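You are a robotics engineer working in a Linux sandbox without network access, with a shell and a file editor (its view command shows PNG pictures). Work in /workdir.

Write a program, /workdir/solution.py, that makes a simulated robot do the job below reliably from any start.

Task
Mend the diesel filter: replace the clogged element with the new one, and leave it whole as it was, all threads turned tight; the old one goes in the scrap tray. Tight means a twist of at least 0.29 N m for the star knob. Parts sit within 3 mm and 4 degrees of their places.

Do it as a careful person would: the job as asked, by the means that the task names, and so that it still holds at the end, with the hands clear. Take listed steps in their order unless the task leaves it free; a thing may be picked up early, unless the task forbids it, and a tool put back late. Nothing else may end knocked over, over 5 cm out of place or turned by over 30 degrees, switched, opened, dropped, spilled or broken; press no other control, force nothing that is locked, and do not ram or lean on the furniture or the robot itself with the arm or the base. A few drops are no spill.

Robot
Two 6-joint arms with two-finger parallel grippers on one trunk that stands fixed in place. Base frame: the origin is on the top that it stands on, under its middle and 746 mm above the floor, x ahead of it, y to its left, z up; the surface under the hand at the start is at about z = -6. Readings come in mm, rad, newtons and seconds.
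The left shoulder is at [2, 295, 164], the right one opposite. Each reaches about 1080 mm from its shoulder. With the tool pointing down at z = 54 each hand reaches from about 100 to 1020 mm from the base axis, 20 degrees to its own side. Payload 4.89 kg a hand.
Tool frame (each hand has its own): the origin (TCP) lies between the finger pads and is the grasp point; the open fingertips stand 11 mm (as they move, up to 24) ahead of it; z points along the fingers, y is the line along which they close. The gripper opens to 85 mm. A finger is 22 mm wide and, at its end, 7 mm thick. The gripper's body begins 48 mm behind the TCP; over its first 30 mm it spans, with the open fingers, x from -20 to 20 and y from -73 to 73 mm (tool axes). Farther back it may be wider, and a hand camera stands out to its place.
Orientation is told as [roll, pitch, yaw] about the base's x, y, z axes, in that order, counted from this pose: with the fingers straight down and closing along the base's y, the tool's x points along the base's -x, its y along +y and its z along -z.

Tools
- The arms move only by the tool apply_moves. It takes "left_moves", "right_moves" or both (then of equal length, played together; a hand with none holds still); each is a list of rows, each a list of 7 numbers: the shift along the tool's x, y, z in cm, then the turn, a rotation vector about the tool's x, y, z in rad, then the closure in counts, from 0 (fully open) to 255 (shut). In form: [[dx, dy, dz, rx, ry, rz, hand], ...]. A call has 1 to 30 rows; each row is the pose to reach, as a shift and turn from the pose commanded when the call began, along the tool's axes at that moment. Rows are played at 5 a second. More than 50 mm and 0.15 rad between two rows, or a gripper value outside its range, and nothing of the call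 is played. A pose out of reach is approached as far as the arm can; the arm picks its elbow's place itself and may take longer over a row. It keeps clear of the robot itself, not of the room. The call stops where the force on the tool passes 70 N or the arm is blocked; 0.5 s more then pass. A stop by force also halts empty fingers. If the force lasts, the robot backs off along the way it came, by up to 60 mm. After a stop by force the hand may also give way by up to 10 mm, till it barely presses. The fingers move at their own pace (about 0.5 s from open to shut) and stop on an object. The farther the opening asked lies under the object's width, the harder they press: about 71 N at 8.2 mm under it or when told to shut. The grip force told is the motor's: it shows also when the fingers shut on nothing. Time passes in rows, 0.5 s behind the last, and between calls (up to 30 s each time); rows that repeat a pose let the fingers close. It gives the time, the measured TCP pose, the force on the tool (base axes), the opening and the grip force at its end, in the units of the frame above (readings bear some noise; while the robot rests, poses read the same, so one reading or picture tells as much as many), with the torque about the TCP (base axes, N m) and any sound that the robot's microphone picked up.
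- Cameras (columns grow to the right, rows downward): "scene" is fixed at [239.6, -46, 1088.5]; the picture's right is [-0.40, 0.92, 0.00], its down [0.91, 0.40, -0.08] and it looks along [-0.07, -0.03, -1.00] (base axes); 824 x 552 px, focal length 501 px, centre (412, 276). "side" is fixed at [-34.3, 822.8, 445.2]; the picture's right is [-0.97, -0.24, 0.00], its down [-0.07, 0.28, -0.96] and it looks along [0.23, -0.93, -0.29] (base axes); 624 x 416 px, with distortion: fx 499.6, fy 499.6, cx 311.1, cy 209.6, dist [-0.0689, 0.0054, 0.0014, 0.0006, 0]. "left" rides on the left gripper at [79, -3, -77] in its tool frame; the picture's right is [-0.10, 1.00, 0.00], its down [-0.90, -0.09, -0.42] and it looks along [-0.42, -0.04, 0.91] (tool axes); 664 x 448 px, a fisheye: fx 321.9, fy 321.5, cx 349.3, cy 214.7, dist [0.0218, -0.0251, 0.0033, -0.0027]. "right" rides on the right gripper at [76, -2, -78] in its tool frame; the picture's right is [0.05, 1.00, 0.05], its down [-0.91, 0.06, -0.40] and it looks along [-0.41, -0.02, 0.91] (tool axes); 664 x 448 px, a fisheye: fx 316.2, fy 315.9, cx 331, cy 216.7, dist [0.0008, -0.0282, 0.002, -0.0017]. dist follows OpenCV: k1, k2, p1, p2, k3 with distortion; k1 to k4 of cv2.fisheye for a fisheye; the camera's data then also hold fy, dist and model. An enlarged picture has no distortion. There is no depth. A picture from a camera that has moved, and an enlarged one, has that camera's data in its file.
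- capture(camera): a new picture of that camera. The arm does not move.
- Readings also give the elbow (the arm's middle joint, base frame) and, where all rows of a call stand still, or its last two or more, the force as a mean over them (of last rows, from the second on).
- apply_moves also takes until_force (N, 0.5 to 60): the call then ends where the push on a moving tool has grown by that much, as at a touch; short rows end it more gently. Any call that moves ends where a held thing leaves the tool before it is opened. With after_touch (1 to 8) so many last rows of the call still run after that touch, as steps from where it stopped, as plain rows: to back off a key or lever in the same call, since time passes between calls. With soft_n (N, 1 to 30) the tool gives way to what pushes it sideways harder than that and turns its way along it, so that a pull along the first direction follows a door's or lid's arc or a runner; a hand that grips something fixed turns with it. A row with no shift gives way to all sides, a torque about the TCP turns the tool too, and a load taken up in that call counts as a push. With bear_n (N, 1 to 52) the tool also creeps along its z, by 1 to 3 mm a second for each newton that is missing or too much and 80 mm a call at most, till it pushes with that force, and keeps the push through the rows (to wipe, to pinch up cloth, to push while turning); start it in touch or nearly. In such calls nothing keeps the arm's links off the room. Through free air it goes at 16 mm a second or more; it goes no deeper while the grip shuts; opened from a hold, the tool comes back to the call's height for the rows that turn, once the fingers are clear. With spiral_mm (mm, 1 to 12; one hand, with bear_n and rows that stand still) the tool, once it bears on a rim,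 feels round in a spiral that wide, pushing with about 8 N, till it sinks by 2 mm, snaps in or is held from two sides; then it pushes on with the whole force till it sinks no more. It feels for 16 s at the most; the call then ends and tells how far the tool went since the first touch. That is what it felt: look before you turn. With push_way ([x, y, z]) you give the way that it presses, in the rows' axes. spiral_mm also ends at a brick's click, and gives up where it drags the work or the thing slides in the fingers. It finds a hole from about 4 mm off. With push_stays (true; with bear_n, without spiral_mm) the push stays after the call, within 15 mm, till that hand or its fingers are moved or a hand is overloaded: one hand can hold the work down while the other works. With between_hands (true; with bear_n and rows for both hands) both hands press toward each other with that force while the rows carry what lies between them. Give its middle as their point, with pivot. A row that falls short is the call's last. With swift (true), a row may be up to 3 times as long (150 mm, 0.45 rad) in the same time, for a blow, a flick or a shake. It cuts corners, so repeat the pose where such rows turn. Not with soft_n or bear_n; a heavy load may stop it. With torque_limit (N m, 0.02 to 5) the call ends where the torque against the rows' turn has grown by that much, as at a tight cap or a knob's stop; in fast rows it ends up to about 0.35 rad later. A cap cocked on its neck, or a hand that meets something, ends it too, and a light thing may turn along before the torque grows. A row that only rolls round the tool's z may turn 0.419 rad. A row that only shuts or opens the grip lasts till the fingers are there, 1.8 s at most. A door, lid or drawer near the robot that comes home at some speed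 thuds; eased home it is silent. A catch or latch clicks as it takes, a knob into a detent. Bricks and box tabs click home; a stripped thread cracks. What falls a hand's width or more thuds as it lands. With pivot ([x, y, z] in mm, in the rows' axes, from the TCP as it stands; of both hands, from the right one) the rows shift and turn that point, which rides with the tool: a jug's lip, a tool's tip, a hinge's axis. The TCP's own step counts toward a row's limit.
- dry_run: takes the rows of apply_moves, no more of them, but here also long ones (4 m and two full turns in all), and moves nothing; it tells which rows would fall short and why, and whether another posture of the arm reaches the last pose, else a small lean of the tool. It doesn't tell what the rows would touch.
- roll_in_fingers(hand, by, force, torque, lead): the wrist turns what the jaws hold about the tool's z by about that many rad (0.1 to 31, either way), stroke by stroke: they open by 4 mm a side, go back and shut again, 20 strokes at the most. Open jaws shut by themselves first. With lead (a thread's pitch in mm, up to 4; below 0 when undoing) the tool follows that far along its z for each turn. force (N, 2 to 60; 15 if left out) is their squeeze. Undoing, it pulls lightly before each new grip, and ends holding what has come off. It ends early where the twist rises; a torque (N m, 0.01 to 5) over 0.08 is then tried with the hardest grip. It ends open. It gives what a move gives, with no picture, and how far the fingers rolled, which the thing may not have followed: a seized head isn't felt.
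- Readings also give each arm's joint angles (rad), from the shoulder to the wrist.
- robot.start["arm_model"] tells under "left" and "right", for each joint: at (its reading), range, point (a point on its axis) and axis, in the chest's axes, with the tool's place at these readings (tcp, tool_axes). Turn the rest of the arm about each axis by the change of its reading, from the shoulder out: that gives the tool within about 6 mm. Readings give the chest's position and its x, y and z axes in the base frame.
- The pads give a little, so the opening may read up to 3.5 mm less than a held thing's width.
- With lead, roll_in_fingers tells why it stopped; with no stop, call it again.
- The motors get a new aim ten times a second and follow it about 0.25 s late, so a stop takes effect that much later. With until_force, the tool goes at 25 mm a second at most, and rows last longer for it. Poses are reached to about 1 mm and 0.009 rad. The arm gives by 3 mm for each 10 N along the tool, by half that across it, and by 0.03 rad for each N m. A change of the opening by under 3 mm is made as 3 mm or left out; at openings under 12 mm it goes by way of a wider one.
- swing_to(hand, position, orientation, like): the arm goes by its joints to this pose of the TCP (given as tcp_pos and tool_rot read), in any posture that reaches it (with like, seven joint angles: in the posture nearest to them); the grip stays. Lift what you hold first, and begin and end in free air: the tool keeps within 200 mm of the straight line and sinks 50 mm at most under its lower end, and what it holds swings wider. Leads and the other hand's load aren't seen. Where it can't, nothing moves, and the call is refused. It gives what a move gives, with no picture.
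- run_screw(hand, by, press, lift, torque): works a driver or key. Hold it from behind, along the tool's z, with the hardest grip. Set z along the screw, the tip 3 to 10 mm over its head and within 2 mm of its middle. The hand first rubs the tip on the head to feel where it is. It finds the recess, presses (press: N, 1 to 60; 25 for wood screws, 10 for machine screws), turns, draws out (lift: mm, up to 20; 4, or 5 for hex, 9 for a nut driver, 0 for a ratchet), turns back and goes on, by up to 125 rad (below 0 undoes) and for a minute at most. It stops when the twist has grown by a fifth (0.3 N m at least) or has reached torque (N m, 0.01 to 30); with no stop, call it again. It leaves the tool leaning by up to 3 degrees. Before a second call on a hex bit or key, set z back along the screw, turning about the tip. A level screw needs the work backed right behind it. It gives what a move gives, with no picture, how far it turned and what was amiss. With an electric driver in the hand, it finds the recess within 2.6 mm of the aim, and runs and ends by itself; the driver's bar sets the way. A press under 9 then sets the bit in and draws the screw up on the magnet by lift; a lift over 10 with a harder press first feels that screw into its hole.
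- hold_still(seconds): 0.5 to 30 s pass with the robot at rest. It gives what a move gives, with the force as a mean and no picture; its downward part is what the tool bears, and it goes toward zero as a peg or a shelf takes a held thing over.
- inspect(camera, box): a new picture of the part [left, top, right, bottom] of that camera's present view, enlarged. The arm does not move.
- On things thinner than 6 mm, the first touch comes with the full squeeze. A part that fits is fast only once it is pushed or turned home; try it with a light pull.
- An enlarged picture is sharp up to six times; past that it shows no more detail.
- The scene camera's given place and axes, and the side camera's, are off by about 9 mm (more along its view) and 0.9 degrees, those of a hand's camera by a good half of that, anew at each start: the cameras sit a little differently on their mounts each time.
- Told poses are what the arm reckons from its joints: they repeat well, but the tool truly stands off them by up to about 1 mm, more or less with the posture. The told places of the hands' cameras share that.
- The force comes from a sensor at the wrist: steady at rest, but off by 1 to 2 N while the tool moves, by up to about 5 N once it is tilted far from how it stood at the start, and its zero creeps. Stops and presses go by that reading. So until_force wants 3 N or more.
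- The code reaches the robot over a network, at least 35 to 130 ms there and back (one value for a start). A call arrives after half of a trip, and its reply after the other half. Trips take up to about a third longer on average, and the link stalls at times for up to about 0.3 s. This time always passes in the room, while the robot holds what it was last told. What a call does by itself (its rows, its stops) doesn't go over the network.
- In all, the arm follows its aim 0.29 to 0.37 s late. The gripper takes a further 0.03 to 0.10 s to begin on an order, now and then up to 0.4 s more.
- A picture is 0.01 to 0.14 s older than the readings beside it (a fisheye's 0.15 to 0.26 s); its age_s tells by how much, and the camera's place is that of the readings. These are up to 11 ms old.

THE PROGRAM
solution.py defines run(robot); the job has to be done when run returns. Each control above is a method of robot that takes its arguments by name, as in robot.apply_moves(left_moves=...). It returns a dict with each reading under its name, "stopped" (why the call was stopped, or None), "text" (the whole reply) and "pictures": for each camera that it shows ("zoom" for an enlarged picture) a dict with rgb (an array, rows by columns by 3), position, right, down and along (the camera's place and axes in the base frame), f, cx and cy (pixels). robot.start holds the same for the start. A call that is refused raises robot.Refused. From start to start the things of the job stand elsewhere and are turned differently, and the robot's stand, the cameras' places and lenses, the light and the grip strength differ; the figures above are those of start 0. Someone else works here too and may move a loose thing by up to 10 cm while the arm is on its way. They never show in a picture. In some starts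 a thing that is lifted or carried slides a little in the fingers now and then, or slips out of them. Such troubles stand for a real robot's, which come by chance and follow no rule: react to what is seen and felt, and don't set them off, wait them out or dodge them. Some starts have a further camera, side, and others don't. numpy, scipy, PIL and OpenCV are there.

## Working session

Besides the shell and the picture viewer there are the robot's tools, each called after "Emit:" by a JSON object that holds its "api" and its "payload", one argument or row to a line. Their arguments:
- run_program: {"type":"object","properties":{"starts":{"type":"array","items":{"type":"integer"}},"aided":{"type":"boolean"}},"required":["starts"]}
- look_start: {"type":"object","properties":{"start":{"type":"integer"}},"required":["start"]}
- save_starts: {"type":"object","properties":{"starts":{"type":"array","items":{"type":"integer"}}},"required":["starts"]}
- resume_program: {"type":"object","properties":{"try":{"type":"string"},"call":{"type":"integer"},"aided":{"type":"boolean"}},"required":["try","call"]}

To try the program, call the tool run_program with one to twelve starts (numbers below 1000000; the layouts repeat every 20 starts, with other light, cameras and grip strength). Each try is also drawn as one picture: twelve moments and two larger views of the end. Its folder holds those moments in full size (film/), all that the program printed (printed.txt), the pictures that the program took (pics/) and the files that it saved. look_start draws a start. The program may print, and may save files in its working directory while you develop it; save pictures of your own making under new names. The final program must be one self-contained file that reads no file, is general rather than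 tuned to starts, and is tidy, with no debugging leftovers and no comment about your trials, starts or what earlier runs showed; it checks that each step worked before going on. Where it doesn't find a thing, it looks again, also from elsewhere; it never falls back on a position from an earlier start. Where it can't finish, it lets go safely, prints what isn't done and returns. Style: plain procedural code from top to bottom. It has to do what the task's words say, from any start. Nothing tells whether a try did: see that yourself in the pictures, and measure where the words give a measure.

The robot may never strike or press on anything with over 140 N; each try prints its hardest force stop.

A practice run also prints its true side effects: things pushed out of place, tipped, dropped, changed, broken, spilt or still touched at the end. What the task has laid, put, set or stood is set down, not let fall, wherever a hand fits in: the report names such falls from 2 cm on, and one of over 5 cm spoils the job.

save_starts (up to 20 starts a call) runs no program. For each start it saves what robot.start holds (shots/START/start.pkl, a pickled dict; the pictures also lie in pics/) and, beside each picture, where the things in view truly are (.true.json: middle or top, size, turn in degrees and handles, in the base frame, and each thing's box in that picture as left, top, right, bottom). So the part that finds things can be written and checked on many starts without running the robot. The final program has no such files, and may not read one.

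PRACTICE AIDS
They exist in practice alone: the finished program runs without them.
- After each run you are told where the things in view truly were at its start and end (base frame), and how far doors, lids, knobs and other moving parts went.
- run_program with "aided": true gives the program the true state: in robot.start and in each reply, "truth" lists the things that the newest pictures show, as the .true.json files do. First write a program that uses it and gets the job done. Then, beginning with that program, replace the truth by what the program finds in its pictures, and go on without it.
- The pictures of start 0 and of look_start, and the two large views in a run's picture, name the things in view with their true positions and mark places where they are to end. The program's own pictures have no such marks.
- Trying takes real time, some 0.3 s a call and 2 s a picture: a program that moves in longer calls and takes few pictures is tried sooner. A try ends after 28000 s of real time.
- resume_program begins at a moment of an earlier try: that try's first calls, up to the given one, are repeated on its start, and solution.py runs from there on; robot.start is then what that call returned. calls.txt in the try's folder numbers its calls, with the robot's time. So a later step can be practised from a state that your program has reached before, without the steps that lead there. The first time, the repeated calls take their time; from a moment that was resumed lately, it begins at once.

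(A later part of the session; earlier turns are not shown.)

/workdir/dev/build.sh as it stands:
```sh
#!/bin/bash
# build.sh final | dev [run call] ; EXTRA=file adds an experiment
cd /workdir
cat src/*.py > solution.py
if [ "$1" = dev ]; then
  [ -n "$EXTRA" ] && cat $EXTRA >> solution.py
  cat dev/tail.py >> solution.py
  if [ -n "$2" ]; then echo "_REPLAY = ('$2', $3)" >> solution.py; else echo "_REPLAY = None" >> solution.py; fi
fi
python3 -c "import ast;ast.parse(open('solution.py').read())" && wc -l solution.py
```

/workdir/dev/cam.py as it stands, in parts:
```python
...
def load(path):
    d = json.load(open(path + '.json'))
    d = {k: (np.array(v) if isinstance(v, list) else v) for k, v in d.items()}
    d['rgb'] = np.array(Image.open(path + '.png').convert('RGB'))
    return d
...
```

```bash
cd /workdir && cat src/50_handling.py; cat dev/lib.py dev/ed.py dev/show.sh
```

```text
# ---------------------------------------------------------------- handling parts

# How each part is taken: the TCP's height over its top, its width there,
# the opening to come down with and how far under its width to shut.
GRIPS = {'knob': (6, 39.4, 64, 40), 'cover': (10, 35, 64, 40),
         'old element': (2, 55.5, 85, 8), 'new element': (2, 55.5, 85, 8)}


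def grasp_pose(name, p, R, yaw):
    """The hand's pose to grip a standing part at about this yaw."""
    tcp = p + (SHAPES[name]['height'] * S['scale'] + GRIPS[name][0]) * Z
    if name == 'knob':
        # One lobe bears on one pad and two on the other.
        lobe = bearing(R[:, 0])
        yaw += wrapped(lobe - np.pi / 2 - yaw, LOBE / 2)
        tcp = tcp + 0.6 * np.cos(7 * (yaw + np.pi / 2 - lobe)) * toward(yaw + np.pi / 2)
    return tcp, pointing_down(yaw)


def shut_on(name, p, R):
    """Shut the fingers on a part at this pose and check that they have it."""
    _, width, opening, squeeze = GRIPS[name]
    set_opening(width * S['scale'] - squeeze)
    if abs(reading('width') - width * S['scale']) > 4:
        play([STILL] * 3)
    if abs(reading('width') - width * S['scale']) > 4:
        set_opening(opening)
        raise Failed(f'the fingers did not close on the {name}')
    tcp, tool = hand_pose()
    S['held'], S['held width'] = name, reading('width')
    S['in hand'] = (p - tcp) @ tool * [1, 0, 1], tool.T @ R


def let_go():
    name, S['held'] = S['held'], None
    set_opening(GRIPS[name][2])
    if reading('width') < S['opening'] - 5:
        play([STILL] * 3)


def pick_up(name):
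    """Grip a loose part, once it is seen to stand between the fingers."""
    for _ in range(6):
        find_loose(name)
        S['opening'] = GRIPS[name][2]
        p, R = S['places'][name]
        tcp, tool = grasp_pose(name, p, R, roomy_yaw(p, name))
        travel(tcp + 35 * Z, tool)
        if not see_loose(look(), name, p, 140) or length(S['places'][name][0] - p) > 8:
            continue
        p, R = S['places'][name]
        tcp, tool = grasp_pose(name, p, R, yaw_of(tool))
        go(tcp + 30 * Z, tool)
        go(tcp, tool, until_force=6)
        if see_loose(look(), name, p, 140) and length(S['places'][name][0] - p) < 4:
            shut_on(name, *S['places'][name])
            return
    raise Failed(f'the {name} does not stay in place')


def grip_seated(name):
    """Grip the uppermost part of the filter."""
    S['opening'] = GRIPS[name][2]
    find_filter(S['stack'])
    tcp, tool = grasp_pose(name, seat_of(name), UPRIGHT, heading(S['housing']))
    go(at_height(tcp, clear_height()), tool)
    go(tcp, tool, until_force=6)
    shut_on(name, seat_of(name), UPRIGHT)


def lift_off():
    """Draw the held part straight up off the stud."""
    tcp, tool = hand_pose()
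    go(at_height(tcp, clear_height()), tool, until_force=10)
    S['stack'] = [name for name in S['stack'] if name != S['held']]


def holding_at(place, yaw):
    """The hand's pose at about this yaw that stands the held part upright on a place."""
    p, R = S['in hand']
    axis = pointing_down(yaw) @ R[:, 2]
    tool = turned(unit(np.cross(axis, Z)) * np.arccos(min(axis[2], 1))) @ pointing_down(yaw)
    return place - tool @ p, tool


def lower_onto(place, yaw, push):
    """Lower the held part till it bears; tell whether it does so at the place's height."""
    tcp, tool = holding_at(place, yaw)
    touched = hand_pose()[0][2] > tcp[2] + 16 and reach(tcp + 15 * Z, tool, until_force=push)
    touched = touched or reach(tcp - 8 * Z, tool, step=2, until_force=push)
    if touched and abs(held_pose()[0][2] - place[2]) > 3:
        see_held(look())
    return bool(touched) and -7 < held_pose()[0][2] - place[2] < 3.5


def set_down(place):
    """Stand the held part on a place and let it go; tell whether there was ground for it."""
    name = S['held']
    yaw = roomy_yaw(place, name)
    travel(*holding_at(place + 45 * Z, yaw))
    see_held(look())
    go(*holding_at(place + 40 * Z, yaw))
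    if not lower_onto(place, yaw, 5):
        return False
    S['places'][name] = held_pose()
    let_go()
    rise()
    return True


def lay_aside():
    tried = []
    for _ in range(4):
        tried.append(free_spot(S['held'], tried))
        if set_down(tried[-1]):
            return
    raise Failed('there is no bare spot for the ' + S['held'])


def scrap():
    """Stand the held part in the scrap tray and see that the tray is round it."""
    name = S['held']
    find_tray()
    if not set_down(S['tray']):
        raise Failed(f'the {name} does not reach the floor of the tray')
    find_tray()
    if length(S['tray'] - S['places'][name][0]) > 50:
        raise Failed(f'the {name} is not in the tray')


def mount():
    """Put the held part over the stud into its seat; the knob goes to the start of its thread."""
    name = S['held']
    push = 12 if name == 'new element' else 6
    for _ in range(3):
        see_held(find_filter(S['stack']))
        yaw, place = heading(S['housing']), seat_of(name) + 7 * Z * (name == 'knob')
        entry = at_height(place, S['table'] + 161 * S['scale'] + 6)
        go(*holding_at(entry + 12 * Z, yaw))
        see_held(look())
        go(*holding_at(entry, yaw))
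        if lower_onto(place, yaw, push):
            break
        play([STILL] * 3, bear_n=10, spiral_mm=3)
        play([STILL] * 5, bear_n=1)
        if lower_onto(at_height(held_pose()[0], place[2]), yaw, push):
            break
        lift_off()
    else:
        raise Failed(f'the {name} does not go into its seat')
    S['stack'] = S['stack'] + [name]
    if name == 'knob':
        twist(2.0, 3, torque_limit=0.2)
    let_go()
    find_filter(S['stack'])


# ---------------------------------------------------------------- the knob's thread

STROKE = 4.4
TIGHT = 0.43


def grip_knob(wrist):
    """Grip the knob on its stud with the wrist at about this angle; give the view before."""
    S['opening'] = GRIPS['knob'][2]
    tcp, tool = hand_pose()
    pose = None
    if length(tcp - seat_of('knob')) < 45:
        roll(wrapped(yaw_of(tool) - heading(tcp)) - wrist)
        view = look()
        pose = see_filter(view, S['stack']) and see_knob_on_stud(view, S['housing'])
    if not pose or length((pose[0] - tcp)[:2]) > 6:
        view = find_filter(S['stack'])
        pose = see_knob_on_stud(view, S['housing'])
        travel(*grasp_pose('knob', *pose, heading(pose[0]) + wrist))
    go(*grasp_pose('knob', *pose, heading(pose[0]) + wrist))
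    shut_on('knob', *pose)
    return view


def turn_knob(angle, **options):
    """Turn the held knob about the stud; above 0 tightens."""
    tcp, tool = hand_pose()
    rows = np.linspace(STILL, np.append([0, 0, 0], -angle * Z @ tool), int(abs(angle) / 0.149) + 2)[1:]
    return play(rows, pivot=((at_height(S['housing'], tcp[2]) - tcp) @ tool).tolist(), **options)


def twist(angle, press, **options):
    """Turn the knob while pressing on it, which keeps the housing from turning along."""
    play([STILL] * 4, bear_n=press)
    stopped = turn_knob(angle, bear_n=press, **options)
    play([STILL] * 5, bear_n=1)
    return stopped


def firm_press():
    """As hard a press as the present grip bears without sliding."""
    return float(np.clip(0.55 * reading('grip_force'), 18, 30))


def unscrew():
    """Undo the knob stroke by stroke, till a light pull lifts it."""
    for stroke in range(14):
        grip_knob(-STROKE / 2)
        twist(-STROKE, firm_press() if stroke == 0 else 8)
        tcp, tool = hand_pose()
        if not reach(tcp + 6 * Z, tool, step=1.5, until_force=4):
            return
        let_go()
    raise Failed('the knob does not come off its thread')


def screw_down():
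    """Run the knob down its thread till it meets the cover."""
    for _ in range(14):
        grip_knob(STROKE / 2)
        gap = held_pose()[0][2] - seat_of('knob')[2]
        stopped = twist(STROKE, firm_press() if gap < 2.5 else 8, torque_limit=0.15)
        let_go()
        if stopped and gap < 3:
            return
    raise Failed('the knob does not run down to the cover')


def tighten():
    """Turn the seated knob in small steps till the wrist feels it tight."""
    screw_down()
    grip_knob(0.0)
    zero, press, twists = reading('wrist_torque')[2], firm_press(), [0.0]
    play([STILL] * 4, bear_n=press)
    for _ in range(14):
        turn_knob(0.04, bear_n=press)
        twists = [reading('wrist_torque')[2] - zero]
        while len(twists) < 3 and twists[0] > TIGHT - 0.1:
            play([STILL], bear_n=press)
            twists.append(reading('wrist_torque')[2] - zero)
        if np.median(twists) > TIGHT:
            break
    play([STILL] * 5, bear_n=1)
    let_go()
    knob, _ = see_knob_on_stud(find_filter(S['stack']), S['housing'])
    if np.median(twists) < 0.33 or knob[2] - seat_of('knob')[2] > 3:
        raise Failed('the knob does not come tight on the cover')


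# ---------------------------------------------------------------- the job

def take(name):
    """Get a part into the hand and lift it, from the filter or from the table."""
    if name in S['stack']:
        if S['held']:
            let_go()
        if name == 'knob':
            unscrew()
        else:
            grip_seated(name)
        lift_off()
    elif not S['held']:
        pick_up(name)
    S['places'].pop(name, None)
    rise()


def move_part(name, put):
    """Take a part and put it away, trying again after a slip or a miss."""
    trouble = None
    for _ in range(5):
        try:
            take(name)
            put()
            return
        except Slipped:
            trouble = Failed(f'the {name} keeps slipping out of the fingers')
            S['places'][name] = hand_pose()[0], UPRIGHT
            set_opening(GRIPS[name][2])
            look()
            others = [other for other in S['stack'] if other != name]
            find_filter(others + [name], others)
        except Failed as failure:
            trouble = failure
        if put is mount and name in S['stack']:
            find_filter(S['stack'])
            return
    raise trouble


def get_ready():
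    use('right')
    park()
    use('left')
    try:
        survey()
    except Failed:
        survey()


def stand_clear():
    """Set down what is held, and lift the hand away."""
    try:
        if S['held'] in S['stack']:
            let_go()
        elif S['held']:
            lay_aside()
        rise()
    except (Failed, Slipped, S['robot'].Refused) as trouble:
        print('The hand could not get clear:', trouble)


def run(robot):
    start = robot.start
    S.update(robot=robot, reply=start, aims={}, held=None, scale=1.0, table=-6.0, places={},
             stack=['old element', 'cover', 'knob'], fixes={'left': np.zeros(7), 'right': np.zeros(7)},
             bases={hand: np.add(start['chest position'], start['arm_model'][hand]['point'][0])
                    for hand in ('left', 'right')})
    steps = [('finding the parts', get_ready),
             ('taking off the knob', move_part, 'knob', lay_aside),
             ('taking off the cover', move_part, 'cover', lay_aside),
             ('scrapping the clogged element', move_part, 'old element', scrap),
             ('fitting the new element', move_part, 'new element', mount),
             ('fitting the cover', move_part, 'cover', mount),
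             ('fitting the knob', move_part, 'knob', mount),
             ('tightening the knob', tighten)]
    for k, (_, step, *arguments) in enumerate(steps):
        try:
            step(*arguments)
        except (Failed, Slipped, robot.Refused) as trouble:
            print(f'Stopped: {trouble}. Not done:', ', '.join(rest[0] for rest in steps[k:]))
            break
    else:
        print('The element is replaced and the knob is tight.')
    stand_clear()
import glob, sys, pickle, time
sys.path.insert(0, '/workdir/dev')
from data import shots
from cam import load
from PIL import Image
for f in sorted(glob.glob('/workdir/src/*.py')): exec(compile(open(f).read(), f, 'exec'))
np.set_printoptions(precision=2, suppress=True, linewidth=200)
NAMES = {'housing': 'diesel filter housing', 'old element': 'clogged element', 'new element': 'element', 'cover': 'filter cover', 'knob': 'star knob'}
def view_of(l, fix=np.zeros(7)):
    return make_view(load(l['file']), fix, *l['pose'], l['width'])
def true_p(l, name):
    t = l['truth'][NAMES[name]]; p = np.array([*t['centre'][:2], t['foot_top_z'][0]])
    if name == "knob": p -= 1.0 * toward(np.radians(t["yaw"]))
    return p
def draw(view, fits=(), mask=True):
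    im = view['picture']['rgb'].copy()
    if mask: im[view['seen'] == 0] = im[view['seen'] == 0] // 2 + np.array([60, 0, 60], np.uint8)
    im = cv2.resize(im, None, fx=2, fy=2, interpolation=cv2.INTER_CUBIC)
    for shape, p, R in fits:
        for u in project(view, placed(outline(shape, p, R, view['eye']), p, R)[0]):
            cv2.circle(im, tuple(int(v) for v in np.rint(u * 2 + 0.5)), 1, (0, 255, 0), -1)
    return im
def sheet(ims, cols, w, out='/workdir/dev/a.png'):
    ims = [cv2.resize(i, (w, i.shape[0] * w // i.shape[1]), interpolation=cv2.INTER_AREA) for i in ims]
    while len(ims) % cols: ims.append(0 * ims[0])
    Image.fromarray(np.vstack([np.hstack(ims[k:k + cols]) for k in range(0, len(ims), cols)])).save(out)
def caps(run):
    """captures of a run made with dev/tail.py"""
    log = pickle.load(open(f'/workdir/runs/{run}/log.pkl', 'rb'))
    fs = sorted((f[:-4] for f in glob.glob(f'/workdir/runs/{run}/pics/*.png') if '/000_' not in f), key=lambda f: int(f.split('/')[-1].split('_')[0]))
    out = []
    for e in log:
        if e['kind'] != 'capture': r = e['reply']; continue
        h = e['camera']
        e['pose'] = (np.array(r[h + '_tcp_pos'], float), Rotation.from_euler('xyz', r[h + '_tool_rot']).as_matrix() @ DOWN); e['width'] = r[h + '_width']; e['run'] = run
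        out.append(e)
    for e, f in zip(out[::-1], fs[::-1]): e['file'] = f
    return [e for e in out if 'file' in e]
def restore(e):
    import copy
    S.clear(); S.update(copy.deepcopy(e['S']))
    return view_of(e, S['fixes'][S['hand']])
def true_scale(L):
    t = next(l['truth'][NAMES['housing']] for l in L if NAMES['housing'] in l['truth'])
    return sum(t['size']) / (169 + 149 + 161)
import re
def sub(file, old, new, n=1):
    p = '/workdir/' + file; s = open(p).read()
    assert s.count(old) >= 1 and (n is None or s.count(old) == n), (file, s.count(old), old[:70])
    open(p, 'w').write(s.replace(old, new))
def func(file, name, new):
    """replace (or delete) a top-level function"""
    p = '/workdir/' + file; s = open(p).read()
    m = re.search(r'^def %s\(.*?(?=^\S|\Z)' % name, s[0:], re.S | re.M) and re.search(r'^def %s\([^\n]*\n(?:[ \t][^\n]*\n|\n)*' % name, s, re.M)
    assert m, name
    open(p, 'w').write(s[:m.start()] + (new.strip('\n') + '\n\n\n' if new else '') + s[m.end():])
A, B, C, D, E = ('src/10_shapes.py', 'src/20_vision.py', 'src/30_motion.py', 'src/40_finding.py', 'src/50_handling.py')
#!/bin/bash
# show.sh run from to [width]
awk -v a=$2 -v b=$3 '$1>=a && $1<=b' /workdir/runs/$1/out.txt | sed -e 's/the force on the tool changed by as much as was asked.*/TOUCH/' -e 's/the torque grew by the amount asked.*/TORQUE/' -e 's/ [a-z]* joints allow[^]]*]//' -e 's/stopped in row/row/; s/ (left hand)//; s/until_force/uf/; s/  */ /g; s/, /,/g' | cut -c1-${4:-190}
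```

```bash
cd /workdir && dev/build.sh dev && df -h /workdir | tail -1 && du -sh runs
```

```text
1254 solution.py
/dev/vda        252G  2.0G   80G   3% /
468M	runs
```

Emit:
{"api": "run_program", "payload": {
  "starts": [21,26,29,30,31,32,33,34],
  "aided": true
}}

```text
start 21: the program ran to its end; ended at 613 s after 305 calls; force stops 0; side effects: none; picture: runs/011_start21/film.png
truly, at the start (base frame, mm): diesel filter housing middle [142.0, -109.0, 69.0], turned -101.0 degrees; element middle [-1.0, -276.0, 32.0], turned -147.0 degrees; filter cover middle [142.0, -109.0, 101.0], turned -101.0 degrees; star knob middle [141.0, -109.0, 140.0], turned -168.0 degrees; scrap top [223.0, 211.0, -4.0], turned -110.0 degrees; leaflet middle [436.0, -132.0, 120.0], turned -99.0 degrees
truly, at the end (base frame, mm): diesel filter housing middle [137.0, -100.0, 69.0], turned -102.0 degrees; element middle [138.0, -99.0, 64.0], turned -120.0 degrees; filter cover middle [137.0, -99.0, 101.0], turned -110.0 degrees; star knob middle [136.0, -99.0, 139.0], turned 168.0 degrees; clogged element middle [222.0, 211.0, 36.0], turned 36.0 degrees; scrap top [223.0, 211.0, -4.0], turned -110.0 degrees; leaflet middle [436.0, -132.0, 120.0], turned -99.0 degrees; scrap tray middle [223.0, 211.0, 9.0], turned -110.0 degrees
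The element is replaced and the knob is tight.
calls 305 cpu 20

start 26: the program ran to its end; ended at 688 s after 346 calls; force stops 0; side effects: none; picture: runs/011_start26/film.png
truly, at the start (base frame, mm): diesel filter housing middle [339.0, -34.0, 82.0], turned -92.0 degrees; element middle [449.0, -211.0, 42.0], turned 64.0 degrees; filter cover middle [339.0, -34.0, 117.0], turned -92.0 degrees; star knob middle [339.0, -35.0, 159.0], turned -92.0 degrees; scrap top [376.0, 226.0, 2.0], turned -94.0 degrees; leaflet middle [653.0, 19.0, 141.0], turned -92.0 degrees; diesel element carton middle [585.0, 356.0, 46.0], turned -128.0 degrees; scrap tray middle [376.0, 226.0, 17.0], turned -94.0 degrees
truly, at the end (base frame, mm): diesel filter housing middle [340.0, -30.0, 82.0], turned -95.0 degrees; element middle [340.0, -30.0, 77.0], turned 43.0 degrees; filter cover middle [341.0, -29.0, 117.0], turned -96.0 degrees; star knob middle [340.0, -31.0, 159.0], turned -98.0 degrees; clogged element middle [377.0, 227.0, 46.0], turned 25.0 degrees; scrap top [376.0, 226.0, 2.0], turned -94.0 degrees; leaflet middle [653.0, 19.0, 141.0], turned -92.0 degrees; scrap tray middle [376.0, 226.0, 17.0], turned -94.0 degrees; timing gear middle [164.0, 262.0, 11.0], turned -88.0 degrees
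The element is replaced and the knob is tight.
calls 346 cpu 19

start 29: the program ran to its end; ended at 731 s after 374 calls; force stops 0; side effects: none; picture: runs/011_start29/film.png
truly, at the start (base frame, mm): diesel filter housing middle [260.0, -42.0, 72.0], turned -73.0 degrees; element middle [189.0, -221.0, 34.0], turned 90.0 degrees; filter cover middle [260.0, -42.0, 105.0], turned -73.0 degrees; star knob middle [260.0, -43.0, 145.0], turned -73.0 degrees; scrap top [242.0, 262.0, -4.0], turned -74.0 degrees; leaflet middle [466.0, 198.0, 122.0], turned -81.0 degrees
truly, at the end (base frame, mm): diesel filter housing middle [257.0, -40.0, 72.0], turned -75.0 degrees; element middle [257.0, -40.0, 68.0], turned 102.0 degrees; filter cover middle [257.0, -40.0, 105.0], turned -69.0 degrees; star knob middle [258.0, -40.0, 145.0], turned -2.0 degrees; clogged element middle [242.0, 263.0, 38.0], turned 91.0 degrees; scrap top [242.0, 262.0, -4.0], turned -73.0 degrees; leaflet middle [466.0, 198.0, 122.0], turned -81.0 degrees; scrap tray middle [242.0, 262.0, 10.0], turned -73.0 degrees
177 !! take Slipped()
191 !! take Slipped()
The element is replaced and the knob is tight.
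calls 374 cpu 21

start 30: the program ran to its end; ended at 558 s after 287 calls; force stops 0; side effects: none; picture: runs/011_start30/film.png
truly, at the start (base frame, mm): diesel filter housing middle [328.0, 10.0, 79.0], turned -27.0 degrees; element middle [398.0, -238.0, 41.0], turned 108.0 degrees; filter cover middle [328.0, 10.0, 112.0], turned -27.0 degrees; star knob middle [329.0, 11.0, 153.0], turned 28.0 degrees; scrap top [327.0, 245.0, 3.0], turned -106.0 degrees; diesel element carton middle [616.0, 381.0, 46.0], turned 153.0 degrees; leaflet middle [610.0, -2.0, 124.0], turned -100.0 degrees; scrap tray middle [327.0, 245.0, 17.0], turned -106.0 degrees
truly, at the end (base frame, mm): diesel filter housing middle [326.0, 4.0, 79.0], turned -26.0 degrees; element middle [326.0, 4.0, 74.0], turned 124.0 degrees; filter cover middle [326.0, 3.0, 112.0], turned -26.0 degrees; star knob middle [327.0, 3.0, 152.0], turned -24.0 degrees; clogged element middle [326.0, 245.0, 45.0], turned 75.0 degrees; scrap top [327.0, 245.0, 3.0], turned -106.0 degrees; leaflet middle [610.0, -2.0, 124.0], turned -100.0 degrees; scrap tray middle [327.0, 245.0, 17.0], turned -106.0 degrees; timing gear middle [123.0, 232.0, 12.0], turned -108.0 degrees
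The element is replaced and the knob is tight.
calls 287 cpu 20

start 31: the program ran to its end; ended at 950 s after 379 calls; force stops 0; side effects: none; picture: runs/011_start31/film.png
truly, at the start (base frame, mm): diesel filter housing middle [376.0, -68.0, 80.0], turned -94.0 degrees; element middle [233.0, -273.0, 40.0], turned -27.0 degrees; filter cover middle [376.0, -68.0, 115.0], turned -94.0 degrees; star knob middle [376.0, -67.0, 157.0], turned 72.0 degrees; scrap top [331.0, 209.0, 0.0], turned -84.0 degrees; leaflet middle [590.0, -52.0, 139.0], turned -95.0 degrees; scrap tray middle [331.0, 209.0, 15.0], turned -84.0 degrees
truly, at the end (base frame, mm): diesel filter housing middle [377.0, -72.0, 80.0], turned -94.0 degrees; element middle [349.0, -279.0, 40.0], turned 18.0 degrees; filter cover middle [184.0, 35.0, 25.0], turned -103.0 degrees; star knob middle [168.0, -109.0, 8.0], turned 134.0 degrees; clogged element middle [377.0, -71.0, 75.0], turned -139.0 degrees; scrap top [331.0, 209.0, 0.0], turned -84.0 degrees; leaflet middle [590.0, -52.0, 139.0], turned -95.0 degrees
128 !! lift_off Slipped()
147 !! take Slipped()
227 !! mount Failed('the new element does not go into its seat')
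263 !! mount Failed('the new element does not go into its seat')
299 !! mount Failed('the new element does not go into its seat')
335 !! mount Failed('the new element does not go into its seat')
371 !! mount Failed('the new element does not go into its seat')
Stopped: the new element does not go into its seat. Not done: fitting the new element, fitting the cover, fitting the knob, tightening the knob
calls 379 cpu 83

start 32: the program ran to its end; ended at 636 s after 321 calls; force stops 0; side effects: none; picture: runs/011_start32/film.png
truly, at the start (base frame, mm): diesel filter housing middle [300.0, -46.0, 75.0], turned -85.0 degrees; element middle [215.0, -325.0, 39.0], turned 144.0 degrees; filter cover middle [300.0, -46.0, 107.0], turned -85.0 degrees; star knob middle [299.0, -47.0, 146.0], turned -121.0 degrees; scrap top [268.0, 254.0, 3.0], turned -78.0 degrees; leaflet middle [529.0, -49.0, 127.0], turned -96.0 degrees; diesel element carton middle [407.0, 430.0, 50.0], turned -158.0 degrees
truly, at the end (base frame, mm): diesel filter housing middle [297.0, -45.0, 75.0], turned -85.0 degrees; element middle [298.0, -46.0, 71.0], turned -151.0 degrees; filter cover middle [298.0, -46.0, 107.0], turned -86.0 degrees; star knob middle [298.0, -45.0, 145.0], turned 26.0 degrees; clogged element middle [268.0, 254.0, 43.0], turned 58.0 degrees; scrap top [268.0, 254.0, 3.0], turned -78.0 degrees; leaflet middle [529.0, -49.0, 127.0], turned -96.0 degrees; scrap tray middle [268.0, 254.0, 18.0], turned -78.0 degrees
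The element is replaced and the knob is tight.
calls 321 cpu 18

start 33: the program ran to its end; ended at 596 s after 299 calls; force stops 0; side effects: none; picture: runs/011_start33/film.png
truly, at the start (base frame, mm): diesel filter housing middle [218.0, -34.0, 75.0], turned -107.0 degrees; element middle [219.0, -264.0, 36.0], turned -7.0 degrees; filter cover middle [218.0, -34.0, 110.0], turned -107.0 degrees; star knob middle [219.0, -33.0, 152.0], turned 82.0 degrees; scrap top [245.0, 253.0, -4.0], turned -77.0 degrees; leaflet middle [473.0, 105.0, 126.0], turned -82.0 degrees; diesel element carton middle [483.0, 408.0, 39.0], turned 145.0 degrees
truly, at the end (base frame, mm): diesel filter housing middle [227.0, -32.0, 75.0], turned -111.0 degrees; element middle [227.0, -32.0, 71.0], turned 0.0 degrees; filter cover middle [226.0, -32.0, 110.0], turned -115.0 degrees; star knob middle [226.0, -32.0, 151.0], turned 173.0 degrees; clogged element middle [245.0, 254.0, 40.0], turned 54.0 degrees; scrap top [245.0, 253.0, -4.0], turned -77.0 degrees; leaflet middle [503.0, 110.0, 126.0], turned -89.0 degrees; scrap tray middle [245.0, 253.0, 10.0], turned -77.0 degrees
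The element is replaced and the knob is tight.
calls 299 cpu 19

start 34: the program ran to its end; ended at 642 s after 327 calls; force stops 0; side effects: none; picture: runs/011_start34/film.png
truly, at the start (base frame, mm): diesel filter housing middle [268.0, 12.0, 72.0], turned -145.0 degrees; element middle [240.0, -261.0, 35.0], turned -98.0 degrees; filter cover middle [268.0, 12.0, 105.0], turned -145.0 degrees; star knob middle [267.0, 12.0, 144.0], turned -167.0 degrees; scrap top [285.0, 241.0, -1.0], turned -89.0 degrees; terminal spray can middle [751.0, 518.0, 96.0], turned 147.0 degrees; diesel element carton middle [436.0, 393.0, 45.0], turned 132.0 degrees; leaflet middle [542.0, -26.0, 136.0], turned -77.0 degrees
truly, at the end (base frame, mm): diesel filter housing middle [264.0, 26.0, 72.0], turned -145.0 degrees; element middle [263.0, 27.0, 68.0], turned -45.0 degrees; filter cover middle [264.0, 26.0, 105.0], turned -146.0 degrees; star knob middle [263.0, 25.0, 143.0], turned -98.0 degrees; clogged element middle [286.0, 243.0, 40.0], turned -18.0 degrees; scrap top [285.0, 241.0, -1.0], turned -89.0 degrees; leaflet middle [542.0, -26.0, 136.0], turned -77.0 degrees; scrap tray middle [285.0, 241.0, 13.0], turned -89.0 degrees
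The element is replaced and the knob is tight.
calls 327 cpu 23
```

```bash
cd /workdir && dev/show.sh 011_start31 120 175 170
```

```text
120 253 . 13 {'uf': 5} [184.9,34.5,63.8] [0.002,0.0,-0.913] F [1.1,0.5,0.2] Tz 0.03 w 36.8 69.1 row 11: TOUCH
120 256 = lower_onto True gap -0.1
121 256 . 1 [184.9,34.5,63.8] [0.002,0.0,-0.913] F [1.0,0.5,-0.5] Tz 0.02 w 64.7 0.0 
122 257 . 9 [185.0,34.5,218.0] [0.002,0.0,-0.913] F [0.5,0.0,-0.7] Tz 0.0 w 64.7 0.0 
122 260 > move_part old element
122 260 > take old element
122 260 > grip_seated old element
122 260 > find_filter
123 260 . 9 [414.2,-105.5,227.5] [-0.003,0.002,-0.757] F [0.0,0.0,-0.4] Tz 0.01 w 85.2 0.1 
124 262 = search [0.87]
124 262 = see_filter ['old element'] True [377.06 -71.67 -4.44] err [ 1.06 -0.67 -0.44]
125 262 . 3 [377.3,-71.4,217.4] [-0.004,0.001,-0.768] F [0.9,-0.2,-0.1] Tz 0.0 w 85.2 0.2 
126 264 . 4 {'uf': 6} [377.7,-71.7,119.9] [-0.004,0.002,-0.766] F [0.9,0.4,-0.5] Tz 0.01 w 85.2 0.1 
127 269 . 1 [377.6,-71.7,120.3] [-0.004,0.002,-0.766] F [0.6,-0.6,-1.0] Tz 0.01 w 57.2 68.5 
127 270 > lift_off
128 270 . 6 {'uf': 10} [377.1,-71.9,205.2] [-0.004,0.002,-0.766] F [0.5,0.6,-0.6] Tz 0.0 w 50.4 0.1 row 3: the held thing left the tool; the commanded pose is now the mea
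128 274 !! lift_off Slipped()
129 274 . 1 [377.1,-71.8,205.3] [-0.003,0.002,-0.768] F [0.8,0.6,-1.2] Tz 0.0 w 85.2 0.0 
130 276 > find_filter
131 276 . 2 [376.8,-71.5,217.1] [-0.003,0.002,-0.768] F [0.5,0.0,-1.1] Tz 0.0 w 85.2 0.0 
132 277 . 3 [413.5,-106.3,227.5] [-0.003,0.002,-0.768] F [0.1,0.8,-0.6] Tz 0.0 w 85.2 0.0 
133 278 = search [0.88]
133 278 = search [0.97]
133 278 = see_filter [] True [377. -71.45 -4.44] err [ 1. -0.45 -0.44]
133 278 > take old element
133 278 > pick_up old element
133 278 > find_loose old element
134 278 . 8 [376.8,-71.6,217.4] [0.004,-0.002,-1.562] F [0.4,-0.2,-0.9] Tz 0.0 w 85.2 0.0 
135 281 = search [0.4,0.36,0.35,0.32,0.28,0.27,0.27,0.2]
135 281 = see_loose old element False {'name': 'clogged element','centre': [376.0,-71.0,75.0],'size': [58.0,58.0,88.0],'yaw': -93.0,'tilt': 0,'foot_top_z': [31.0,119.0]}
136 281 . 11 [309.6,170.2,369.7] [0.0,0.0,-0.39] F [0.8,0.2,-0.4] Tz -0.01 w 85.2 0.1 
137 284 = search [0.51,0.49,0.49,0.44,0.32,0.32,0.29,0.02]
137 284 = see_loose old element False {'name': 'clogged element','centre': [376.0,-71.0,75.0],'size': [58.0,58.0,88.0],'yaw': -93.0,'tilt': 0,'foot_top_z': [31.0,119.0]}
138 284 . 8 [299.8,-49.8,369.8] [0.0,-0.002,-0.84] F [0.0,1.0,-0.2] Tz 0.0 w 85.2 0.1 
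139 287 = search [0.92]
139 287 = see_loose old element True [ 233.71 -274.45 -4.5 ] [0. 0. 1.] err [-142.29 -203.45 -35.5 ]
140 287 . 9 [233.3,-274.4,216.7] [0.005,-0.002,-1.133] F [0.1,1.0,-0.1] Tz 0.01 w 85.2 0.1 
141 290 . 4 {'uf': 8} [233.8,-274.9,119.3] [0.004,-0.002,-1.131] F [0.2,0.2,-0.6] Tz 0.01 w 85.2 0.1 
142 295 = search [0.86]
142 295 = see_loose old element True [ 234.01 -274.02 -4.47] [0. 0. 1.] err [nan nan nan]
143 295 . 2 [234.0,-273.9,114.7] [0.004,-0.002,-1.131] F [0.0,0.3,0.0] Tz 0.01 w 85.2 0.1 
144 296 . 2 {'uf': 6} [233.4,-273.6,84.6] [0.004,-0.002,-1.131] F [0.5,0.2,-1.0] Tz 0.01 w 85.2 0.1 
145 298 = search [0.89]
145 298 = see_loose old element True [ 233.89 -274.13 -4.44] [0. 0. 1.] err [nan nan nan]
146 298 . 1 [233.5,-273.8,85.3] [-0.003,0.002,-1.14] F [0.0,0.5,2.5] Tz 0.0 w 57.6 68.6 
147 300 . 11 [234.0,-273.7,283.1] [-0.003,0.0,-1.14] F [0.7,-0.2,-0.9] Tz 0.0 w 50.1 0.4 heard: thud | row 11: the held thing left the tool; the commanded pose is now the
147 303 !! take Slipped()
148 303 . 1 [234.0,-273.7,283.0] [-0.003,0.0,-1.14] F [0.3,-0.2,-0.9] Tz 0.0 w 85.2 0.0 
149 305 > find_filter
150 305 . 8 [413.4,-105.9,227.2] [0.0,0.0,-0.763] F [0.9,0.1,-1.0] Tz 0.01 w 85.2 0.0 
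151 307 = search [0.87]
151 307 = search [0.98]
151 307 = see_filter [] True [376.99 -71.52 -4.44] err [ 0.99 -0.52 -0.44]
151 307 > take old element
151 307 > pick_up old element
151 307 > find_loose old element
152 307 . 8 [233.8,-273.7,217.2] [0.002,0.002,-1.136] F [0.7,0.1,-0.8] Tz 0.01 w 85.2 0.0 
153 310 = search [0.91]
153 310 = see_loose old element True [ 217.95 -269.62 -4.47] [0. 0. 1.] err [-158.05 -198.62 -35.47]
154 310 . 2 [218.2,-269.7,217.8] [0.002,0.002,-1.152] F [1.5,-0.2,-0.1] Tz 0.01 w 85.2 0.1 
155 311 . 4 {'uf': 8} [218.6,-269.8,119.3] [0.002,0.002,-1.152] F [0.2,-0.2,-0.2] Tz 0.01 w 85.2 0.1 
156 316 = search [0.8]
156 316 = see_loose old element True [ 218.65 -271.05 -6.24] [0. 0. 1.] err [nan nan nan]
157 316 . 2 [218.3,-271.2,113.2] [0.002,0.002,-1.152] F [0.7,0.7,0.1] Tz 0.02 w 85.2 0.0 
158 317 . 2 {'uf': 6} [218.4,-271.5,83.3] [0.002,0.002,-1.152] F [0.4,-0.4,0.2] Tz 0.01 w 85.2 0.0 
159 320 = search [0.87]
159 320 = see_loose old element True [ 217.27 -269.39 -4.39] [0. 0. 1.] err [nan nan nan]
160 320 . 1 [218.2,-271.3,83.7] [0.002,-0.002,-1.152] F [-0.1,1.0,3.5] Tz 0.01 w 58.0 68.6 
161 322 . 11 [218.5,-270.9,281.0] [0.002,0.0,-1.152] F [0.3,0.3,-1.2] Tz 0.0 w 58.0 68.3 
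161 325 > scrap
161 325 > find_tray
162 325 . 17 [380.9,197.4,289.1] [-0.005,0.003,-0.252] F [0.1,-0.1,-0.7] Tz 0.0 w 58.0 68.7 
163 329 = see_tray True [ 0.84 -0.4 3.56]
163 329 > set_down
164 329 . 5 [334.1,208.9,280.8] [-0.002,0.001,0.146] F [0.8,-0.2,-1.2] Tz 0.01 w 58.0 68.5 
165 331 . 5 {'uf': 8} [334.2,208.5,132.6] [-0.002,0.001,0.145] F [0.5,0.2,-0.2] Tz 0.02 w 58.0 68.2 
166 338 = see_held old element True [ 2.94 -0.22 87.63] lean [-0.11 0.11] err [ 4.02 282.19 -14.54] 0
167 338 . 2 [334.2,208.7,127.3] [-0.002,0.001,0.145] F [0.4,0.3,-0.3] Tz 0.02 w 58.0 68.3 
168 340 . 2 {'uf': 5} [334.4,209.0,102.4] [0.002,-0.005,0.145] F [0.4,0.9,-0.9] Tz 0.02 w 58.0 67.9 
169 342 . 13 {'uf': 5} [334.8,209.0,88.3] [0.002,-0.003,0.145] F [0.5,0.2,0.1] Tz 0.01 w 58.0 68.7 row 9: TOUCH
169 344 = lower_onto True gap 1.1
170 344 . 1 [334.8,209.0,88.3] [0.002,-0.003,0.145] F [0.6,0.4,-0.5] Tz 0.01 w 85.2 0.0 
171 346 . 8 [334.5,208.8,218.4] [0.002,-0.005,0.145] F [1.0,0.8,-1.2] Tz -0.01 w 85.2 0.1 
171 348 > find_tray
172 348 . 5 [380.5,195.7,226.8] [0.002,0.002,-0.255] F [0.5,0.7,-0.7] Tz 0.0 w 85.2 0.1 
173 350 = see_tray True [1.6 0.01 3.56]
173 350 > move_part new element
173 350 > take new element
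173 350 > pick_up new element
173 350 > find_loose new element
174 350 . 17 [233.8,-274.6,217.3] [-0.001,0.0,-1.335] F [0.4,0.9,-0.6] Tz 0.01 w 85.2 0.1 
175 354 = search []
175 354 = see_loose new element False {'name': 'element','centre': [331.0,209.0,44.0],'size': [58.0,58.0,88.0],'yaw': 68.0,'tilt': 0,'foot_top_z': [0.0,88.0]}
```

View /workdir/runs/011_start33/film.png

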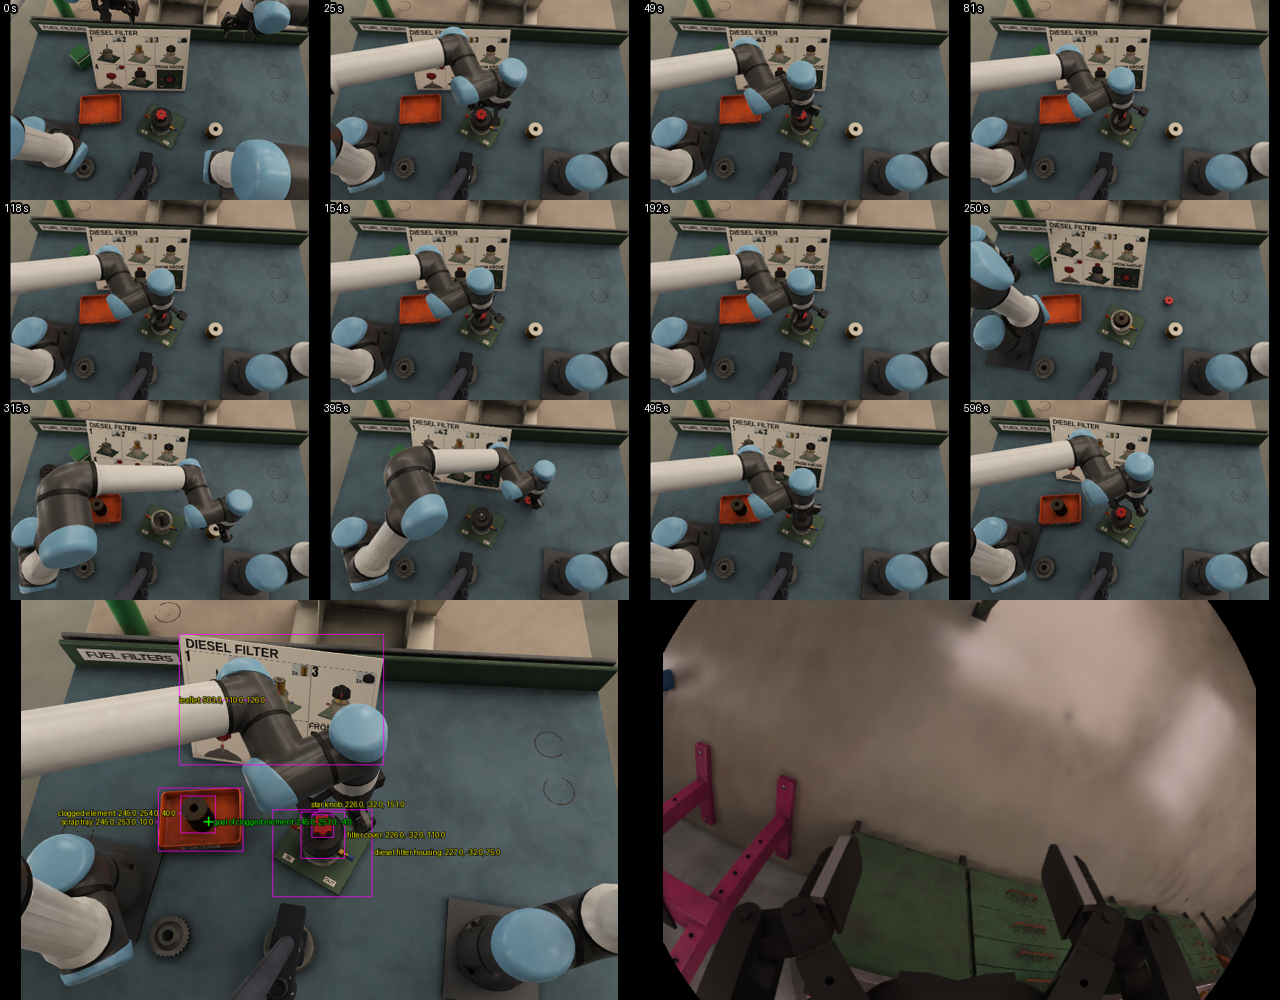

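```bash
cd /workdir && grep -n "free_spot" runs/011_start*/out.txt | cut -c1-100; grep -A4 "free_spot" runs/011_start33/out.txt | cut -c1-170 | tail -5; dev/show.sh 011_start29 176 178 170;  dev/show.sh 011_start29 190 192 170; python3 - <<'E'
import json,glob
for f in sorted(glob.glob('shots/*/pics/000_scene.true.json'),key=lambda f:int(f.split('/')[1]))[:20]:
    t=json.load(open(f)); t=t if isinstance(t,list) else t.get('things',t)
    print(f.split('/')[1],[ (x['name'][:12],[int(v) for v in x.get('centre',x.get('top',[0]))],[int(v) for v in x['size']],int(x['yaw'])) for x in t if x['name'] not in ('diesel filter housing','element','filter cover','star knob','scrap top','scrap tray','clogged element')])
E
```

```text
runs/011_start21/out.txt:154:100   200    = free_spot [ 230.   -280.     -8.58]
runs/011_start21/out.txt:178:114   235    = free_spot [275.    25.    -8.58]
runs/011_start26/out.txt:193:127   257    = free_spot [ 300.   -245.     -2.17]
runs/011_start26/out.txt:217:141   294    = free_spot [ 170.   -195.     -2.17]
runs/011_start29/out.txt:193:127   258    = free_spot [ 345.  -235.    -7.8]
runs/011_start29/out.txt:217:141   295    = free_spot [ 470.  -135.    -7.8]
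runs/011_start30/out.txt:141: 91   180    = free_spot [ 180.   -140.      0.12]
runs/011_start30/out.txt:165:105   215    = free_spot [ 250.   -260.      0.12]
runs/011_start31/out.txt:154:100   202    = free_spot [ 170.   -110.     -4.44]
runs/011_start31/out.txt:178:114   240    = free_spot [185.    35.    -4.44]
runs/011_start31/out.txt:586:371   930    = free_spot [ 350.   -280.     -4.44]
runs/011_start32/out.txt:167:109   220    = free_spot [ 315.   -235.     -2.48]
runs/011_start32/out.txt:191:123   256    = free_spot [ 170.   -200.     -2.48]
runs/011_start33/out.txt:154:100   196    = free_spot [ 370.   -235.     -7.95]
runs/011_start33/out.txt:178:114   232    = free_spot [385.   550.    -7.95]
runs/011_start34/out.txt:167:109   220    = free_spot [ 350.   -170.     -6.07]
runs/011_start34/out.txt:191:123   254    = free_spot [ 170.   -155.     -6.07]
114   232    = free_spot [385.   550.    -7.95]
114   232    > set_down
115   232     . 21  [385.4, 549.2, 255.0] [0.002, 0.0, 0.777] F [-0.2, 0.0, 1.2] Tz 0.0 w 36.4 61.9 
116   237     . 5 {'until_force': 8} [385.5, 549.3, 105.2] [0.002, 0.0, 0.777] F [-0.9, 0.1, 0.4] Tz 0.0 w 36.4 61.2 
117   244     = see_held cover True [ 4.8  -0.48 67.42] lean [-5.15  0.39] err [ 2.81 -0.46 -5.78] 5
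176 374 . 1 [189.8,-220.4,77.2] [-0.002,0.0,-1.362] F [-0.5,-0.2,0.1] Tz 0.01 w 53.6 27.5 
177 376 . 11 [189.6,-220.1,215.9] [-0.002,-0.004,-1.361] F [-0.6,0.2,0.4] Tz 0.0 w 47.3 0.2 row 8: the held thing left the tool; the commanded pose is now the measured on
177 378 !! take Slipped()
178 378 . 1 [189.6,-220.2,216.0] [-0.002,-0.002,-1.361] F [-0.1,0.1,0.0] Tz -0.01 w 85.3 0.0 
190 394 . 1 [189.9,-218.4,77.4] [-0.002,-0.003,-1.36] F [-0.3,0.4,0.5] Tz 0.0 w 53.1 27.6 
191 396 . 11 [189.5,-218.9,264.6] [-0.002,-0.003,-1.36] F [-0.1,1.0,-0.2] Tz -0.01 w 47.3 0.0 heard: thud | row 11: the held thing left the tool; the commanded pose is no
191 399 !! take Slipped()
192 399 . 1 [189.5,-218.9,264.6] [-0.002,-0.003,-1.36] F [-0.1,0.6,-0.3] Tz -0.01 w 85.3 0.0 
0 [('scrap', [251, 182, -2], [169, 136], -93), ('leaflet', [516, -66, 122], [406, 186, 256], -92), ('diesel eleme', [542, 360, 46], [75, 75, 104], 138)]
1 [('scrap', [223, 211, -4], [171, 133], -110), ('leaflet', [436, -132, 120], [407, 187, 257], -99), ('fuse chart', [791, -105, 121], [411, 188, 260], 79)]
2 [('scrap', [325, 226, 0], [155, 144], -103), ('leaflet', [644, 50, 120], [391, 179, 247], -91), ('diesel eleme', [515, 458, 46], [72, 72, 100], -119)]
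3 [('scrap', [242, 257, -3], [156, 124], -98), ('leaflet', [532, 64, 129], [431, 198, 272], -92), ('diesel eleme', [436, 362, 44], [75, 75, 103], -134)]
4 [('scrap', [329, 139, 3], [163, 128], -90), ('diesel eleme', [524, 275, 48], [73, 73, 98], 156), ('leaflet', [581, -175, 137], [441, 202, 278], -98)]
5 [('scrap', [305, 215, -1], [163, 145], -86), ('leaflet', [534, 118, 126], [417, 191, 263], -78)]
6 [('scrap', [376, 226, 2], [154, 132], -94), ('diesel eleme', [585, 356, 46], [70, 70, 96], -128), ('leaflet', [653, 19, 141], [453, 208, 286], -92), ('fuse chart', [923, -163, 123], [397, 182, 251], 88)]
7 [('scrap', [338, 122, 3], [154, 140], -93), ('leaflet', [637, -80, 142], [453, 208, 286], -95), ('diesel eleme', [633, 263, 48], [67, 67, 99], 179)]
8 [('scrap', [257, 184, -3], [160, 127], -73), ('leaflet', [534, 92, 131], [437, 200, 276], -90)]
9 [('scrap', [242, 262, -4], [158, 124], -74), ('leaflet', [466, 198, 122], [411, 188, 259], -81)]
10 [('scrap', [327, 245, 3], [157, 131], -106), ('diesel eleme', [616, 381, 46], [68, 68, 94], 153), ('leaflet', [610, -2, 124], [395, 181, 250], -100)]
11 [('scrap', [331, 209, 0], [153, 143], -84), ('leaflet', [590, -52, 139], [453, 208, 286], -95), ('diesel eleme', [619, 354, 43], [70, 70, 96], -143)]
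12 [('scrap', [268, 254, 3], [175, 127], -78), ('leaflet', [529, -49, 127], [407, 187, 257], -96)]
13 [('scrap', [245, 253, -4], [177, 129], -77), ('leaflet', [473, 105, 126], [425, 195, 268], -82), ('diesel eleme', [483, 408, 39], [70, 70, 93], 145)]
14 [('scrap', [285, 241, -1], [158, 135], -89), ('leaflet', [542, -26, 136], [448, 205, 283], -77), ('diesel eleme', [436, 393, 45], [66, 66, 100], 132)]
15 [('scrap', [367, 236, -2], [175, 131], -90), ('diesel eleme', [541, 409, 48], [71, 71, 108], 153), ('leaflet', [570, 69, 135], [447, 205, 282], -88), ('terminal spr', [880, 537, 89], [71, 71, 190], 91)]
16 [('scrap', [316, 193, 3], [167, 129], -93), ('leaflet', [554, -71, 134], [427, 196, 269], -101), ('diesel eleme', [590, 317, 49], [69, 69, 99], -136)]
17 [('scrap', [290, 161, -4], [168, 125], -79), ('leaflet', [596, -28, 126], [425, 195, 269], -90), ('diesel eleme', [507, 275, 40], [74, 74, 97], 180)]
18 [('scrap', [299, 245, -1], [153, 132], -86), ('leaflet', [621, -16, 118], [388, 178, 245], -82), ('diesel eleme', [448, 451, 44], [75, 75, 98], -113)]
19 [('scrap', [260, 233, -4], [171, 137], -102), ('leaflet', [523, -1, 133], [449, 206, 283], -81)]
```

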